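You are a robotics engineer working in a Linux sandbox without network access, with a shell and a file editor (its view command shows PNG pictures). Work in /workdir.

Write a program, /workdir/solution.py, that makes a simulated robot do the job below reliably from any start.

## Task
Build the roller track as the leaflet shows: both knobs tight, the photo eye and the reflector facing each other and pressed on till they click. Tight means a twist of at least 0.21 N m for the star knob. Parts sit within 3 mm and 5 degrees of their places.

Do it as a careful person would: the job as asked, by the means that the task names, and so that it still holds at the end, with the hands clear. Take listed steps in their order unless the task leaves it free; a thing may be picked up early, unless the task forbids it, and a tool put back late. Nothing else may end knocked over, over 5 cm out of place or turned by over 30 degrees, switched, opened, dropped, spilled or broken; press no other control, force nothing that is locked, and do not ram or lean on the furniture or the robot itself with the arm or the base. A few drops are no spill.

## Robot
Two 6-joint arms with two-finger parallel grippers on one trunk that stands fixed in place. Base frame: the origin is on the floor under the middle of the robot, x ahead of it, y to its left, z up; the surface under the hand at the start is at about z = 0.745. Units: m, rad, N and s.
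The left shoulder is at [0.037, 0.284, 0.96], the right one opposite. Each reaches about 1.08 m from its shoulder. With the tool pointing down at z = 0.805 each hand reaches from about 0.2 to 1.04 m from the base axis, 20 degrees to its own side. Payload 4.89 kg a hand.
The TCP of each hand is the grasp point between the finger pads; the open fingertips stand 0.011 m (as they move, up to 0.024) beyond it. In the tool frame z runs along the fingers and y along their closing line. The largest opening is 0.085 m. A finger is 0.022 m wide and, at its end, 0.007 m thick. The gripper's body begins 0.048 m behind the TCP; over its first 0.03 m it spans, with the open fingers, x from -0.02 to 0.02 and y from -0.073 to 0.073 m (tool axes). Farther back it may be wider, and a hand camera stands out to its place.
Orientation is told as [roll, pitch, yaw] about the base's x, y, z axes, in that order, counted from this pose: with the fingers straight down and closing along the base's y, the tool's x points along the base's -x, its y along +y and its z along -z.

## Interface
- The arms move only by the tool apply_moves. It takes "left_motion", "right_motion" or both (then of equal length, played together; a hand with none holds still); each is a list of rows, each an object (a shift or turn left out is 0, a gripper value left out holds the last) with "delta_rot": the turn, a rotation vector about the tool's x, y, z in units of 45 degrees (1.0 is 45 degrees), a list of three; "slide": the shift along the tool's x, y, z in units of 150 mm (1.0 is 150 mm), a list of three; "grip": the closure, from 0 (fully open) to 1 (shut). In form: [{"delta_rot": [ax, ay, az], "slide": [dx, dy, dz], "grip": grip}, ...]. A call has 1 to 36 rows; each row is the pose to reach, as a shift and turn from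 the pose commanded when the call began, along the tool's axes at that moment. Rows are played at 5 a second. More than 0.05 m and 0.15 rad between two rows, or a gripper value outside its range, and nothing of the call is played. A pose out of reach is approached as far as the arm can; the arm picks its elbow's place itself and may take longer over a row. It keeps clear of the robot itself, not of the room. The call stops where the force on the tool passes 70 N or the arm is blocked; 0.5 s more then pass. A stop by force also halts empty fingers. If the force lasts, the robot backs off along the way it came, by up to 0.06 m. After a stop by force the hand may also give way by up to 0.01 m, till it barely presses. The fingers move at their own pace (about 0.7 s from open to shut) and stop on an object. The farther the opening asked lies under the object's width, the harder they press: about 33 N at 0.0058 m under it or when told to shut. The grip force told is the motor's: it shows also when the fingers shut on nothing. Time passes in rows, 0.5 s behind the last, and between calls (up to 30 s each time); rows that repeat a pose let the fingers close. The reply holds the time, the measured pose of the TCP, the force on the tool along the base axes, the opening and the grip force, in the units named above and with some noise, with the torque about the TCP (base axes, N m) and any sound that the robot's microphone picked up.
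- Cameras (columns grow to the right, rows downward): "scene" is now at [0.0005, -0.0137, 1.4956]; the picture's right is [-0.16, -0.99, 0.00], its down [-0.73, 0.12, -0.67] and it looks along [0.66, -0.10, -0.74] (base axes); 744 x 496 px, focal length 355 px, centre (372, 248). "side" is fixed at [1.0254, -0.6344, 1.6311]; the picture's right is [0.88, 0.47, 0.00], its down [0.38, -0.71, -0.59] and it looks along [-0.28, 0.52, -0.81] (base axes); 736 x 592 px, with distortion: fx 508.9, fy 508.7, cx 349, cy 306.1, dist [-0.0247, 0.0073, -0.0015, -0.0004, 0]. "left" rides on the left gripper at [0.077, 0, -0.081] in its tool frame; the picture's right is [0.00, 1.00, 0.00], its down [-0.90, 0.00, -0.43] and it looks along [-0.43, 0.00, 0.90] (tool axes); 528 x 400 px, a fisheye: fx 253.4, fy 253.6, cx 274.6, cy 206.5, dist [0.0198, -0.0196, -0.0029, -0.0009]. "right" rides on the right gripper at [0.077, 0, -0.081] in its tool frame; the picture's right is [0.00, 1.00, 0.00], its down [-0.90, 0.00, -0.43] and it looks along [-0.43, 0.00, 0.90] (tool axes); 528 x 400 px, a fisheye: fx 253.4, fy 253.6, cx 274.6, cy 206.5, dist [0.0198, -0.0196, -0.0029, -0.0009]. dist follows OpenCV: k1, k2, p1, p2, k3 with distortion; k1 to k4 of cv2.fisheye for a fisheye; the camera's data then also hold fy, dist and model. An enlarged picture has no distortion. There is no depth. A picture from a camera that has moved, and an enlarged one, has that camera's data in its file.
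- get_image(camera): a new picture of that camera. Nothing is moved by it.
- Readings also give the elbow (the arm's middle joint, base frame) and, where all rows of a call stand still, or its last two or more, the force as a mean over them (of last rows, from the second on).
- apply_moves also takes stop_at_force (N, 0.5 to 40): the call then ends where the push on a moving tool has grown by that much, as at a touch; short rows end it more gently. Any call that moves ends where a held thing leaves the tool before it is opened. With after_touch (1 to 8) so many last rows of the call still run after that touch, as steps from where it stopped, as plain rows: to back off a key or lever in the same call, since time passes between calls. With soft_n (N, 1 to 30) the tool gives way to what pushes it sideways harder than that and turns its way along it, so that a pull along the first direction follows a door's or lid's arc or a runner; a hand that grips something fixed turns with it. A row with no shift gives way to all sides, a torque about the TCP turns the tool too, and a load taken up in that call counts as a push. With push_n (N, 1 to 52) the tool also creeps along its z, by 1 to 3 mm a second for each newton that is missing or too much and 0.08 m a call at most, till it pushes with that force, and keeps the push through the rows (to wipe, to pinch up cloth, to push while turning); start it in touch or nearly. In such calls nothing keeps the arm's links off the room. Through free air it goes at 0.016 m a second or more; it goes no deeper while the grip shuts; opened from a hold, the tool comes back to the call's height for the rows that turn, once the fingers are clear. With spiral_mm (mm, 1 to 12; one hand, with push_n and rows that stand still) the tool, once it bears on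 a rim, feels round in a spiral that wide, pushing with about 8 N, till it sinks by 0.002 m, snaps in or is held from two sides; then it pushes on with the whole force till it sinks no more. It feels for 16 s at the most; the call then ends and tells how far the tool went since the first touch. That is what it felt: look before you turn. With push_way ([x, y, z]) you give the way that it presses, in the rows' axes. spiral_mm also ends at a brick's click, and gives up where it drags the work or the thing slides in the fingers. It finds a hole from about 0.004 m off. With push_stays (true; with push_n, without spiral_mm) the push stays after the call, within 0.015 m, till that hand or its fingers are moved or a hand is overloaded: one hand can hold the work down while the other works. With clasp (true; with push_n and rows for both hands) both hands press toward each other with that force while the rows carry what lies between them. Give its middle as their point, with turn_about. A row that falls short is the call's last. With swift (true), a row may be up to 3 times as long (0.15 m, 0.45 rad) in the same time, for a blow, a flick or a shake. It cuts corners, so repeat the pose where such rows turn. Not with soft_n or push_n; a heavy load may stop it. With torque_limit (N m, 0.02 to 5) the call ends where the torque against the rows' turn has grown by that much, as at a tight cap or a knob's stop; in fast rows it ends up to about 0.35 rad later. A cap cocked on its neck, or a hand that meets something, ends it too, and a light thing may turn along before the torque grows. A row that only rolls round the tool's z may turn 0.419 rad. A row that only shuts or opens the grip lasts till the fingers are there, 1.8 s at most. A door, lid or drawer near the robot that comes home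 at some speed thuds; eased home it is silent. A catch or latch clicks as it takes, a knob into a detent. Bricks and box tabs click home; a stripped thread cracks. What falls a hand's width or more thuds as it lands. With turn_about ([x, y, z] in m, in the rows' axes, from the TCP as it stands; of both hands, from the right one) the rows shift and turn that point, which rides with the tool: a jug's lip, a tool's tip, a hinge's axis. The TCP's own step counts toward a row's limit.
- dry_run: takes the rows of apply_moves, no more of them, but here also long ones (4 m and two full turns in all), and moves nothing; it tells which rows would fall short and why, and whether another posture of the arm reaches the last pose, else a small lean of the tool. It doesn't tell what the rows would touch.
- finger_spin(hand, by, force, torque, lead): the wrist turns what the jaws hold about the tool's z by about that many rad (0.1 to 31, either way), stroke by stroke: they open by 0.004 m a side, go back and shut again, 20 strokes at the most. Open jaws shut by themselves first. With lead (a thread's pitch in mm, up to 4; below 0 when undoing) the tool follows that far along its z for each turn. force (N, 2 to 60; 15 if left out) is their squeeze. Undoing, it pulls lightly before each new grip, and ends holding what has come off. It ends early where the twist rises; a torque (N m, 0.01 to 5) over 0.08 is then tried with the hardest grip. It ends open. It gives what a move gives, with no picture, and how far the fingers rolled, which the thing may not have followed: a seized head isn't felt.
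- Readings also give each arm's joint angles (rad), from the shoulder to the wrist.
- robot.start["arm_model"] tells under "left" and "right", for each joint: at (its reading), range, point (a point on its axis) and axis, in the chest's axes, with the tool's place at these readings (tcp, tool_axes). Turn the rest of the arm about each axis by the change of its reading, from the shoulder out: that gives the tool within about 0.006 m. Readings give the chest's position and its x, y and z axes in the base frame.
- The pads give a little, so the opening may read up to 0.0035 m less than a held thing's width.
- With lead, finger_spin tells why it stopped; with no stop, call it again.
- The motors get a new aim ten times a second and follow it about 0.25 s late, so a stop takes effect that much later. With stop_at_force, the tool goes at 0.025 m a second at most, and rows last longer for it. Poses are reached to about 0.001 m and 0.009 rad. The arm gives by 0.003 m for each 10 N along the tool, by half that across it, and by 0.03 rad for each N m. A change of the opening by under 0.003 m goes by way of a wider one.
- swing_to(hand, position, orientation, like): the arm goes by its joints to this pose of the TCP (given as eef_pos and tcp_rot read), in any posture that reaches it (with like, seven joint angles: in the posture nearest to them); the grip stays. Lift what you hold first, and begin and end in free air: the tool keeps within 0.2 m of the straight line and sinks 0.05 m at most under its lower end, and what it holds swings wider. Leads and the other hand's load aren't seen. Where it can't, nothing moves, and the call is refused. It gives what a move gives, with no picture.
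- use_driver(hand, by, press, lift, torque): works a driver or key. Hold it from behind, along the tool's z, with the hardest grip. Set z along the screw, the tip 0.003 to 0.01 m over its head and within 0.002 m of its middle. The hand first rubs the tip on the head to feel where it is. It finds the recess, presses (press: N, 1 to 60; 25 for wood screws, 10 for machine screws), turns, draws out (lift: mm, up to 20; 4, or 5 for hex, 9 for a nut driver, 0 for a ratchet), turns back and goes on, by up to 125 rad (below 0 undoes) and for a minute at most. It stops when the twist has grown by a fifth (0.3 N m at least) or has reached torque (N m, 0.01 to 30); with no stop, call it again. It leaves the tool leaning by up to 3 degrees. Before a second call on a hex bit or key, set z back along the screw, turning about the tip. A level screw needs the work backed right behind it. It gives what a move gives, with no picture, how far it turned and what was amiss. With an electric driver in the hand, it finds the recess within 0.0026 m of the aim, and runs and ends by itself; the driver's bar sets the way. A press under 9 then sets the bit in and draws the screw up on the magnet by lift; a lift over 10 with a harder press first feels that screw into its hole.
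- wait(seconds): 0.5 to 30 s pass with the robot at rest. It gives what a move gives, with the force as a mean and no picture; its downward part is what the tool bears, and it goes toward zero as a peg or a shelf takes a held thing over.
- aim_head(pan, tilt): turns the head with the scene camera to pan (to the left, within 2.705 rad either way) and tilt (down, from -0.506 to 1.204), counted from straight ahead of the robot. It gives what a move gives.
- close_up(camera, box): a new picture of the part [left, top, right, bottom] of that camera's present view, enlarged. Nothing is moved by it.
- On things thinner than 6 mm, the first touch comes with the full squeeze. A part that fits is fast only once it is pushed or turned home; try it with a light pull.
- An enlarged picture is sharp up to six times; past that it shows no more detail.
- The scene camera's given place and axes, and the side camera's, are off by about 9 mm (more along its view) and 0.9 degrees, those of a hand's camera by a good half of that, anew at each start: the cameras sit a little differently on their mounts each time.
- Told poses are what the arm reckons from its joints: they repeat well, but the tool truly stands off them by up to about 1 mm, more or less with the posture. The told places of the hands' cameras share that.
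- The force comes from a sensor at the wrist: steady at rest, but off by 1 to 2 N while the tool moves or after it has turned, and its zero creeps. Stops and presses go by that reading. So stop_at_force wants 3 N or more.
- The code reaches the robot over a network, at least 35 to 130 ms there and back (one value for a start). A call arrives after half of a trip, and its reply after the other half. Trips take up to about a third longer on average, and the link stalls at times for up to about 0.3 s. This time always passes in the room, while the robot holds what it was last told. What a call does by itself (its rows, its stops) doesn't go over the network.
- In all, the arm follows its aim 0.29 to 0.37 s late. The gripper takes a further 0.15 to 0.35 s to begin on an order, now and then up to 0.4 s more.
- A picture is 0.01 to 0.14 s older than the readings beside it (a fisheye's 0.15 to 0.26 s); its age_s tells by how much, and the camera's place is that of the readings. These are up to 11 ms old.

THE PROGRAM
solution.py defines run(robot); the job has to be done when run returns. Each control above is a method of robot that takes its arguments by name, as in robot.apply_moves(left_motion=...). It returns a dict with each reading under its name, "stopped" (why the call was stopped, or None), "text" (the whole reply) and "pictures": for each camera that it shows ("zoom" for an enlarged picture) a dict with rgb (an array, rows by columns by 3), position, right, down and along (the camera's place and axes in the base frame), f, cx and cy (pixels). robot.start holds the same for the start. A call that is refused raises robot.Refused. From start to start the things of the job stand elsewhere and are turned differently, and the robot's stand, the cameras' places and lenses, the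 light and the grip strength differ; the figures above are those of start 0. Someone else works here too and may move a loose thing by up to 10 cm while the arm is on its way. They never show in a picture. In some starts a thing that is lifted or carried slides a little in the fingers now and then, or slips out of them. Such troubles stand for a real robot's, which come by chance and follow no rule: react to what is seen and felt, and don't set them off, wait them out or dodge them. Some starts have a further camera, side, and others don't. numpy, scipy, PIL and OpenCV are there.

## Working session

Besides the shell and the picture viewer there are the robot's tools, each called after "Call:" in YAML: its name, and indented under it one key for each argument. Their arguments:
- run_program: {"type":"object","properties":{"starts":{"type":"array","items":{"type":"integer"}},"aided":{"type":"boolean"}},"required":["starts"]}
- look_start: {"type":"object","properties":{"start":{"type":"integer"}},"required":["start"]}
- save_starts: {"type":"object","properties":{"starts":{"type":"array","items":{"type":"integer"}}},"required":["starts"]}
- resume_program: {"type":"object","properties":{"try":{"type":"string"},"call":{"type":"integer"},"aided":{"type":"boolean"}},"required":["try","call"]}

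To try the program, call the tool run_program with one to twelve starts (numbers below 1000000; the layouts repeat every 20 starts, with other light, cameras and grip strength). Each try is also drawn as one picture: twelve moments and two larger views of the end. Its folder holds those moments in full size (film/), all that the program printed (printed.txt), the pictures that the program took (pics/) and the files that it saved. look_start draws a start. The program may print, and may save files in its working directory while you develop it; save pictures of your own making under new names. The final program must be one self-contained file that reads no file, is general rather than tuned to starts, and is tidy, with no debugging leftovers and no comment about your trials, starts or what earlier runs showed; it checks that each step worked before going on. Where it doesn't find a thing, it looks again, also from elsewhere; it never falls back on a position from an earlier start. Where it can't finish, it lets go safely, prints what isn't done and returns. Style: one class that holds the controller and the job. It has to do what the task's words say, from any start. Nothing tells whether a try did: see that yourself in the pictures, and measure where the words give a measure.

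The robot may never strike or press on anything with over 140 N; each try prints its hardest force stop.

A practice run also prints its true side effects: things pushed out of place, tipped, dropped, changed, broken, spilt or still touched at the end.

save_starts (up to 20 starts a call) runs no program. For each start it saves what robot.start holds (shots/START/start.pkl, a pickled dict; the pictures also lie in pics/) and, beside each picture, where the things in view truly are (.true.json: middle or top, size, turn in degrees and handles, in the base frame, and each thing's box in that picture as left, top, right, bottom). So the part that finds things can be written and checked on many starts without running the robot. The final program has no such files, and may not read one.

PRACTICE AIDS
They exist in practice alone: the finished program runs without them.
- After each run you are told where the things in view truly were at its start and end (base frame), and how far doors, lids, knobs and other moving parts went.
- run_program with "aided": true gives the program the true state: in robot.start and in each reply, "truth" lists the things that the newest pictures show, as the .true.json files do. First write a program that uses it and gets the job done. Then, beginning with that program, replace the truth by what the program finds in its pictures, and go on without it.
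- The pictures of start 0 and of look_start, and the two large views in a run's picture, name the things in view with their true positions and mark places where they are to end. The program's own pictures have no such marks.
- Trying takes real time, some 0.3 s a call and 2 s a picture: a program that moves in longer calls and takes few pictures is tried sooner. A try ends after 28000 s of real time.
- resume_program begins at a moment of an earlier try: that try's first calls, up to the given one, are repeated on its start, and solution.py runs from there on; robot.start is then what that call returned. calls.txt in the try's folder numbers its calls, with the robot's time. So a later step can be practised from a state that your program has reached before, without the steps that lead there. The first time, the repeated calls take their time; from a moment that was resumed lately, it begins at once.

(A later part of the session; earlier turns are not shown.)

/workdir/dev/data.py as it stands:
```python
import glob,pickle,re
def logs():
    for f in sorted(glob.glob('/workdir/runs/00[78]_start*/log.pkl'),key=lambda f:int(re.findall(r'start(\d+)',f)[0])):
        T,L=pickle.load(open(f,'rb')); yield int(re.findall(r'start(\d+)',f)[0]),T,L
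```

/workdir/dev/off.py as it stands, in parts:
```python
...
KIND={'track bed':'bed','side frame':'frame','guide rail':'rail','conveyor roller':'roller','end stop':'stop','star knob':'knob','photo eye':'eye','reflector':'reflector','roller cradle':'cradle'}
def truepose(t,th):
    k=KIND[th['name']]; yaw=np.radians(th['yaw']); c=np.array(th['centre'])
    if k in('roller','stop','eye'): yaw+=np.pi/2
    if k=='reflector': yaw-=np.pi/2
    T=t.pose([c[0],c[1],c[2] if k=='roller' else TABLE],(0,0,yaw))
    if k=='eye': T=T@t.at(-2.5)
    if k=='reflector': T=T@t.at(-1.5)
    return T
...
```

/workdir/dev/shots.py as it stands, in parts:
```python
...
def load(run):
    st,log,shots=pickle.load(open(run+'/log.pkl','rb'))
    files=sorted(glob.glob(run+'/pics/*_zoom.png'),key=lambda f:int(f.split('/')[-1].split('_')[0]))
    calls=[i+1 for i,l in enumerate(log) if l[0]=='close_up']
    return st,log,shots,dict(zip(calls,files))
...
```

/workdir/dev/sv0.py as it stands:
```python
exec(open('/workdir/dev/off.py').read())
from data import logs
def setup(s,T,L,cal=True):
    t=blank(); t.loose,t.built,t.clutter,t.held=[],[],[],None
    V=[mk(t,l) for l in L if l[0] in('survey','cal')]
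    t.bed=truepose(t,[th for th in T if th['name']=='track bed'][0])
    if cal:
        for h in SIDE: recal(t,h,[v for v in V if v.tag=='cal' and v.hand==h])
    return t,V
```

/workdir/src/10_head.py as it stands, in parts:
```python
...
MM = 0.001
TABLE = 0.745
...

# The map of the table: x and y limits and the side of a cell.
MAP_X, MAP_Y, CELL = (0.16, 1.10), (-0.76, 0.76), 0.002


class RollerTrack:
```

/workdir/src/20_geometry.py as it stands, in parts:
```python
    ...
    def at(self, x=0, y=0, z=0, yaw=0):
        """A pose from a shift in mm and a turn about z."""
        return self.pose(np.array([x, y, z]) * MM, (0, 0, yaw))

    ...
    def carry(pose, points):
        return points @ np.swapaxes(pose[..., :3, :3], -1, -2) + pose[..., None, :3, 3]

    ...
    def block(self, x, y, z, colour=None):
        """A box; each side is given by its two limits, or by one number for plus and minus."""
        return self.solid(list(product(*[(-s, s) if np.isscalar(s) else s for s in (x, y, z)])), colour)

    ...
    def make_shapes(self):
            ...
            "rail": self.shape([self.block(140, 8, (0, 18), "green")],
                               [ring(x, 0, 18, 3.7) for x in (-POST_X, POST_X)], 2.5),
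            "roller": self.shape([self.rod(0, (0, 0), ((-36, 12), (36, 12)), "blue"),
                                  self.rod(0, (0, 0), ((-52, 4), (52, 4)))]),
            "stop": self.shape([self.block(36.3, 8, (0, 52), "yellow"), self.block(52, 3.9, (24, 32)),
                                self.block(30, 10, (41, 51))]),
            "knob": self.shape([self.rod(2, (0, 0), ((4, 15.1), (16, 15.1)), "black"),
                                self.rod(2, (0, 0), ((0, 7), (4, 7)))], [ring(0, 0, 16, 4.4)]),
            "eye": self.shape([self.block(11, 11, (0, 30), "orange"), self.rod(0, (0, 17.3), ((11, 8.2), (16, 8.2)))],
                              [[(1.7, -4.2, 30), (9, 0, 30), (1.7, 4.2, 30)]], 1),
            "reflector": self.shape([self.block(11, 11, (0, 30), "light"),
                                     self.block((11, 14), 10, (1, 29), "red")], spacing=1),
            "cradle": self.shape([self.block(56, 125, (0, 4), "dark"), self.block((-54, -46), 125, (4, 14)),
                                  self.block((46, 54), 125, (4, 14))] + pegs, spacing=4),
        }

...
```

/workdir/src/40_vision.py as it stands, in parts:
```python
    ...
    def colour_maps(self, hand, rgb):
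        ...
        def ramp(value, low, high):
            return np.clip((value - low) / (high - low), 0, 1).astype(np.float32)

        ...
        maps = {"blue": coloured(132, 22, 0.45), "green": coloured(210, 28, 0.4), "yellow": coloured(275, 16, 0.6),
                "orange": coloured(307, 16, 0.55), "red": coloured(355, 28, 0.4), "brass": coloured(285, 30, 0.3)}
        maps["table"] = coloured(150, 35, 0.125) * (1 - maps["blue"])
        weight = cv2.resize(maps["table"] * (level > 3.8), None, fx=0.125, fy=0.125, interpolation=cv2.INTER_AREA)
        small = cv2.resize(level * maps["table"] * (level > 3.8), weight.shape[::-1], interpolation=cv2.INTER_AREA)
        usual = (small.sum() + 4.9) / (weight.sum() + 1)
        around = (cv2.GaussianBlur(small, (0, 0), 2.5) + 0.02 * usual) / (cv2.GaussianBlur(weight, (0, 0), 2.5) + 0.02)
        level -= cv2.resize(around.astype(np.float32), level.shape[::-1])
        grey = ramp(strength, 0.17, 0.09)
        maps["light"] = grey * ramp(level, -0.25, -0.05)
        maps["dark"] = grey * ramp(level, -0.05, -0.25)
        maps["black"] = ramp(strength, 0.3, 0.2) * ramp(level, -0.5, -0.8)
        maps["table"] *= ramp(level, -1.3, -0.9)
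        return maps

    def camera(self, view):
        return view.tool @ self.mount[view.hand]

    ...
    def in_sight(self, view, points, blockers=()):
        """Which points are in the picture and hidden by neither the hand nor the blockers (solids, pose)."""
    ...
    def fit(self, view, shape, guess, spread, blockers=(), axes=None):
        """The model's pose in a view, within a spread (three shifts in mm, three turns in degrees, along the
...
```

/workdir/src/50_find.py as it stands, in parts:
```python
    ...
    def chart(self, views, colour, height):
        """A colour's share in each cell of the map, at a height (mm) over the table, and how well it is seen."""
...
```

View /tmp/m.png

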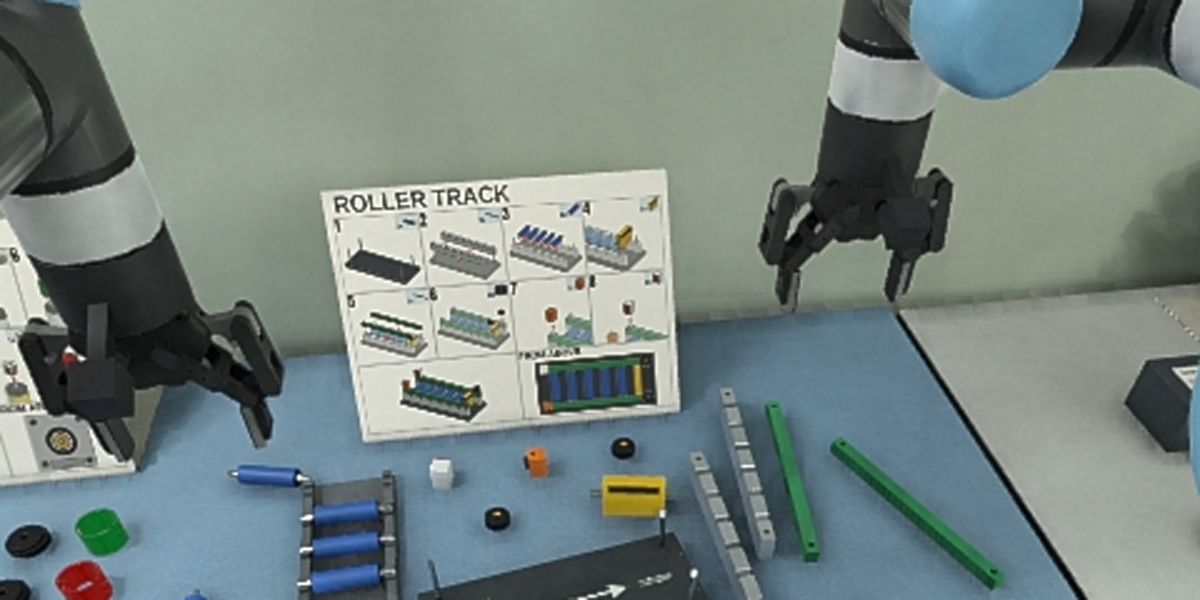

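```bash
cd /workdir
python3 - <<'E'
import re
p='/workdir/src/10_head.py'; s=open(p).read()
s=s.replace('''# The map of the table: x and y limits and the side of a cell.
MAP_X, MAP_Y, CELL = (0.16, 1.10), (-0.76, 0.76), 0.002
''','''# The map of the table: x and y limits and the side of a cell.
MAP_X, MAP_Y, CELL = (0.12, 1.16), (-0.8, 0.8), 0.002
# How each thing shows on the map: its colour, and its length, width and height (mm).
LOOKS = {"bed": ("dark", 300, 130, 18), "cradle": ("grey", 112, 250, 8), "frame": ("light", 280, 16, 30),
         "rail": ("green", 280, 16, 16), "roller": ("blue", 72, 24, 15), "stop": ("yellow", 73, 18, 45),
         "knob": ("black", 27, 27, 14), "eye": ("orange", 22, 22, 26), "reflector": ("light", 22, 22, 28)}
''')
open(p,'w').write(s)
p='/workdir/src/40_vision.py'; s=open(p).read()
s=s.replace('''        grey = ramp(strength, 0.17, 0.09)
        maps["light"] = grey * ramp(level, -0.25, -0.05)
        maps["dark"] = grey * ramp(level, -0.05, -0.25)
''','''        maps["grey"] = ramp(strength, 0.17, 0.09)
        maps["light"] = maps["grey"] * ramp(level, -0.25, -0.05)
        maps["dark"] = maps["grey"] * ramp(level, -0.05, -0.25)
''')
open(p,'w').write(s)
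p='/workdir/src/20_geometry.py'; s=open(p).read()
s=s.replace('self.block(56, 125, (0, 4), "dark")','self.block(56, 125, (0, 4), "grey")')
s=s.replace('self.block(11, 11, (0, 30), "orange")','self.block(10.8, 10.8, (0, 30), "orange")').replace('self.block(11, 11, (0, 30), "light")','self.block(10.9, 10.9, (0, 30), "light")')
open(p,'w').write(s)
E
cat >> src/50_find.py <<'E'

    def spots(self, views, kind, count):
        """The poses on the table where a thing's colour best fills its outline and ends there, with that score."""
        colour, length, width, height = LOOKS[kind]
        share = self.chart(views, colour, height)[0]
        half = int(np.hypot(length, width) / 2 * MM / CELL) + 6
        x, y = np.mgrid[-half:half + 1, -half:half + 1] * CELL / MM
        best, yaws = np.full(share.shape, -1.0), np.zeros(share.shape)
        for yaw in np.arange(0, np.pi, min(0.2, 8 / max(length, width))):
            out = np.maximum(np.abs(x * np.cos(yaw) + y * np.sin(yaw)) - length / 2,
                             np.abs(y * np.cos(yaw) - x * np.sin(yaw)) - width / 2)
            core, rim = np.clip(0.5 - out / 2, 0, 1), np.clip(3.5 - np.abs(out - 6), 0, 1)
            score = cv2.filter2D(share, -1, core / core.sum() - 0.8 * rim / rim.sum())
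            best, yaws = np.maximum(score, best), np.where(score > best, yaw, yaws)
        x, y = np.indices(share.shape) * CELL + np.reshape((MAP_X[0], MAP_Y[0]), (2, 1, 1))
        found = []
        for _ in range(count):
            peak = np.unravel_index(best.argmax(), best.shape)
            pose = self.pose((x[peak], y[peak], TABLE + (height * MM if kind == "roller" else 0)), (0, 0, yaws[peak]))
            found.append((pose, best[peak]))
            along, across = np.tensordot(pose[:2, :2].T, np.array([x - x[peak], y - y[peak]]), 1) / MM
            best[(np.abs(along) < 0.8 * length) & (np.abs(across) < 0.8 * width)] = -1
        return found

    def identify(self, views, kind, guess, reach, blockers=()):
        """The best fit of a thing near a guess, whichever way it faces, in the view that shows most of it."""
        shape, length = self.shapes[kind], max(LOOKS[kind][1:3])
        points = self.carry(guess, shape.edges[::5, 0])
        view = max(views, key=lambda view: self.in_sight(view, points, blockers).mean()
                   - np.linalg.norm(self.camera(view)[:3, 3] - guess[:3, 3]))
        rise, tilt = (4, 6) if kind == "roller" else (0.15, 0.2)
        ways = {"bed": 2, "eye": 4, "reflector": 4}.get(kind, 1)
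        fits = [self.fit(view, shape, guess @ self.at(yaw=2 * np.pi * k / ways),
                         (reach, reach, rise, 0.2, tilt, 3 + 400 / length), blockers, guess) for k in range(ways)]
        return max(filter(None, fits), key=lambda fit: fit.merit, default=None)
E
cat > /tmp/a.py <<'E'
exec(open('/workdir/dev/sv0.py').read())
from multiprocessing import Pool
cv2.setNumThreads(1)
def one(a):
    s,T,L=a; out=[]
    t,V=setup(s,T,L,False); V=[v for v in V if v.tag=='survey']
    for kind,n in (('bed',1),('cradle',1),('frame',2),('rail',2),('roller',5),('stop',1),('knob',2),('eye',1),('reflector',1)):
        if kind=='cradle': t.mount,t.bed=pickle.load(open(f'/tmp/cal{s}.pkl','rb'))
        tr=[truepose(t,th) for th in T if KIND.get(th['name'])==kind]
        got=set()
        for pose,sc in t.spots(V,kind,n+4):
            r=t.identify(V,kind,pose,14 if kind=='bed' else 8)
            P=r.pose if r else pose
            d=[np.linalg.norm(P[:2,3]-q[:2,3]) for q in tr]; j=int(np.argmin(d)); D=np.linalg.inv(tr[j])@P
            yaw=np.degrees(np.arctan2(D[1,0],D[0,0])); m={'bed':360,'eye':360,'reflector':360,'knob':1}.get(kind,180); yaw=(yaw+m/2)%m-m/2
            ok=d[j]<.015 and j not in got
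            if ok: got.add(j)
            out.append((s,kind,ok,sc,r.edge if r else 0,r.colour if r else 0,r.merit if r else 0,d[j]*1000,yaw,P[0,3],P[1,3]))
        if len(got)<n: print('MISSED',s,kind,len(got))
    return out
t0=time.time()
R=sum(Pool(os.cpu_count()).map(one,list(logs())),[]); pickle.dump(R,open('/tmp/R.pkl','wb')); print(time.time()-t0,os.cpu_count())
for kind in LOOKS:
    A=np.array([r[3:9] for r in R if r[1]==kind and r[2]]); B=[r for r in R if r[1]==kind and not r[2]]
    print(kind,'true min',A[:,:4].min(0),'med',np.median(A[:,:4],0),'maxd',A[:,4].max().round(1),'yaw',np.sort(np.abs(A[:,5]))[-4:], 'minsum',(A[:,0]+A[:,1]+A[:,2]).min().round(2))
    for r in sorted(B,key=lambda r:-(r[3]+r[4]+r[5]))[:3]: print('    false',r[0],np.array(r[3:]))
E
OMP_NUM_THREADS=1 OPENBLAS_NUM_THREADS=1 python3 /tmp/a.py
```

```text
multiprocessing.pool.RemoteTraceback: 
"""
Traceback (most recent call last):
  File "/tmp/a.py", line 14, in one
    d=[np.linalg.norm(P[:2,3]-q[:2,3]) for q in tr]; j=int(np.argmin(d)); D=np.linalg.inv(tr[j])@P
                                                           ~~~~~~~~~^^^
ValueError: attempt to get argmin of an empty sequence
"""

The above exception was the direct cause of the following exception:

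Traceback (most recent call last):
  File "/tmp/a.py", line 22, in <module>
    R=sum(Pool(os.cpu_count()).map(one,list(logs())),[]); pickle.dump(R,open('/tmp/R.pkl','wb')); print(time.time()-t0,os.cpu_count())
          ~~~~~~~~~~~~~~~~~~~~~~~~^^^^^^^^^^^^^^^^^^
ValueError: attempt to get argmin of an empty sequence
```

```bash
cd /workdir && cat >> dev/sv0.py <<'E'
import json
def truth(s,extra=()):
    T={}
    for f in glob.glob(f'/workdir/shots/{s%20}/pics/*.true.json'):
        d=json.load(open(f)); d=d if isinstance(d,list) else d.get('things',d)
        for th in d: T[(th['name'],tuple(np.round(th['centre'],2)))]=th
    for th in extra:
        if all(k[0]!=th['name'] or np.linalg.norm(np.array(v['centre'])-th['centre'])>.01 for k,v in T.items()): T[(th['name'],tuple(np.round(th['centre'],2)))]=th
    return list(T.values())
E
python3 - <<'E'
exec(open('/workdir/dev/sv0.py').read())
from collections import Counter
ex={s:[th for l in L for th in (l[3].get('truth') or [])]+T for s,T,L in logs()}
for s in range(20):
    T=truth(s,ex.get(s,())); c=Counter(KIND.get(t['name']) for t in T)
    print(s,[c[k] for k in LOOKS])
E
```

```text
0 [1, 1, 2, 2, 5, 1, 2, 1, 1]
1 [1, 1, 2, 2, 5, 1, 2, 1, 1]
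2 [1, 0, 2, 2, 5, 1, 2, 1, 1]
3 [1, 0, 2, 2, 5, 1, 2, 1, 1]
4 [1, 1, 2, 2, 5, 1, 2, 1, 1]
5 [1, 1, 2, 2, 5, 1, 2, 1, 1]
6 [1, 1, 2, 2, 5, 1, 2, 1, 1]
7 [1, 1, 2, 2, 5, 1, 2, 1, 1]
8 [1, 1, 2, 2, 5, 1, 2, 1, 1]
9 [1, 1, 2, 2, 5, 1, 2, 1, 1]
10 [1, 1, 2, 2, 5, 1, 2, 1, 1]
11 [1, 0, 2, 2, 5, 1, 2, 1, 1]
12 [1, 1, 2, 2, 5, 1, 2, 1, 1]
13 [1, 1, 2, 2, 5, 1, 2, 1, 1]
14 [1, 1, 2, 2, 5, 1, 2, 1, 1]
15 [1, 1, 2, 2, 5, 1, 2, 1, 1]
16 [1, 1, 2, 2, 5, 1, 2, 1, 1]
17 [1, 1, 2, 2, 5, 1, 2, 1, 1]
18 [1, 1, 2, 2, 5, 1, 2, 1, 1]
19 [1, 1, 2, 2, 5, 1, 2, 1, 1]
```

```bash
cd /workdir && sed -i 's/^    s,T,L=a; out=\[\]/    s,T,L=a; out=[]; T=truth(s,T)/; s/^        got=set()/        got=set()\n        if not tr: continue/' /tmp/a.py && OMP_NUM_THREADS=1 OPENBLAS_NUM_THREADS=1 python3 /tmp/a.py
```

```text
122.95067691802979 2
bed true min [0.53 0.43 0.76 0.7 ] med [0.64 0.54 0.96 0.96] maxd 13.2 yaw [0.51 0.54 0.61 0.92] minsum 1.83
    false 1 [  0.68   0.15   0.92   0.43 545.01 -98.76   0.21  -0.57]
    false 5 [  0.52   0.21   0.98   0.36 510.76 178.97   0.21  -0.24]
    false 5 [   0.5     0.24    0.91    0.54  634.38 -179.22    0.22    0.51]
cradle true min [0.63 0.35 0.61 0.65] med [0.81 0.44 0.87 0.86] maxd 6.0 yaw [0.16 0.21 0.23 0.73] minsum 1.65
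    false 4 [  0.75   0.3    1.     0.55 496.95 -89.85   0.22   0.36]
    false 5 [  0.75   0.3    1.     0.56 554.23 -89.61   0.22   0.61]
    false 4 [  0.79   0.23   1.     0.51 623.42 -89.93   0.22   0.61]
frame true min [0.7  0.61 0.95 1.18] med [0.82 0.69 0.99 1.31] maxd 1.6 yaw [0.45 0.47 0.52 0.74] minsum 2.36
    false 4 [  0.6    0.36   1.     0.72 417.47   1.96   0.52  -0.63]
    false 6 [  0.59   0.36   1.     0.69 373.14   1.96   0.43  -0.54]
    false 9 [  0.61   0.34   1.     0.74 358.01   0.91   0.47  -0.63]
rail true min [0.71 0.61 0.98 1.15] med [0.8  0.72 1.   1.29] maxd 2.6 yaw [0.43 0.55 0.56 0.7 ] minsum 2.36
    false 10 [ 0.26  0.45  0.92  0.67  6.4  -0.77  0.63 -0.44]
    false 11 [ 0.26  0.5   0.75  0.92 47.84 -0.12  0.67 -0.46]
    false 14 [  0.3    0.38   0.73   0.5   18.41 -11.01   0.6   -0.21]
roller true min [0.7  0.53 0.86 1.08] med [0.86 0.63 0.97 1.25] maxd 2.3 yaw [1.32 1.4  1.43 1.78] minsum 2.26
    false 14 [   0.6     0.31    0.67    0.56 1060.81   86.61    0.35   -0.75]
    false 6 [ 0.34  0.36  0.84  0.61 32.32 88.35  0.61  0.33]
    false 13 [   0.5     0.21    0.78    0.47 1006.32  -49.17    0.5    -0.8 ]
stop true min [0.68 0.62 0.94 1.14] med [0.78 0.71 0.98 1.26] maxd 1.4 yaw [0.37 0.42 0.46 0.87] minsum 2.3
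    false 6 [  0.75   0.34   0.66   0.56 840.19 -38.88   0.47  -0.74]
    false 14 [  0.74   0.33   0.66   0.54 874.06  -3.14   0.47  -0.7 ]
    false 2 [  0.72   0.3    0.62   0.49 914.16 -67.71   0.47  -0.74]
knob true min [0.68 0.64 0.88 1.11] med [0.75 0.77 0.94 1.36] maxd 2.1 yaw [0.46 0.47 0.48 0.49] minsum 2.25
    false 1 [  0.7    0.46   1.     0.76 747.04   0.1    0.15   0.54]
    false 6 [  0.67   0.44   1.     0.68 827.61   0.28   0.55   0.78]
    false 17 [  0.59   0.5    1.     0.85 664.31   0.2    0.56   0.51]
eye true min [0.69 0.6  0.86 1.07] med [0.77 0.69 0.9  1.33] maxd 2.3 yaw [1.4  1.44 1.8  2.16] minsum 2.26
    false 17 [ 0.24  0.71  0.94  1.39  0.21 -1.49  0.73  0.04]
    false 11 [0.15 0.71 0.93 1.4  0.61 0.7  0.73 0.03]
    false 9 [  0.25   0.59   0.86   0.98   2.97 -92.92   0.66   0.33]
reflector true min [0.74 0.57 0.87 1.17] med [0.84 0.68 0.92 1.29] maxd 1.5 yaw [1.02 1.63 1.93 3.63] minsum 2.29
    false 9 [  0.84   0.62   0.86   1.16 790.09  79.45   0.7    0.77]
    false 10 [  0.83   0.54   0.92   0.98 744.1   82.     0.57   0.77]
    false 10 [  0.83   0.55   0.91   0.95 744.96 109.76   0.65   0.77]
```

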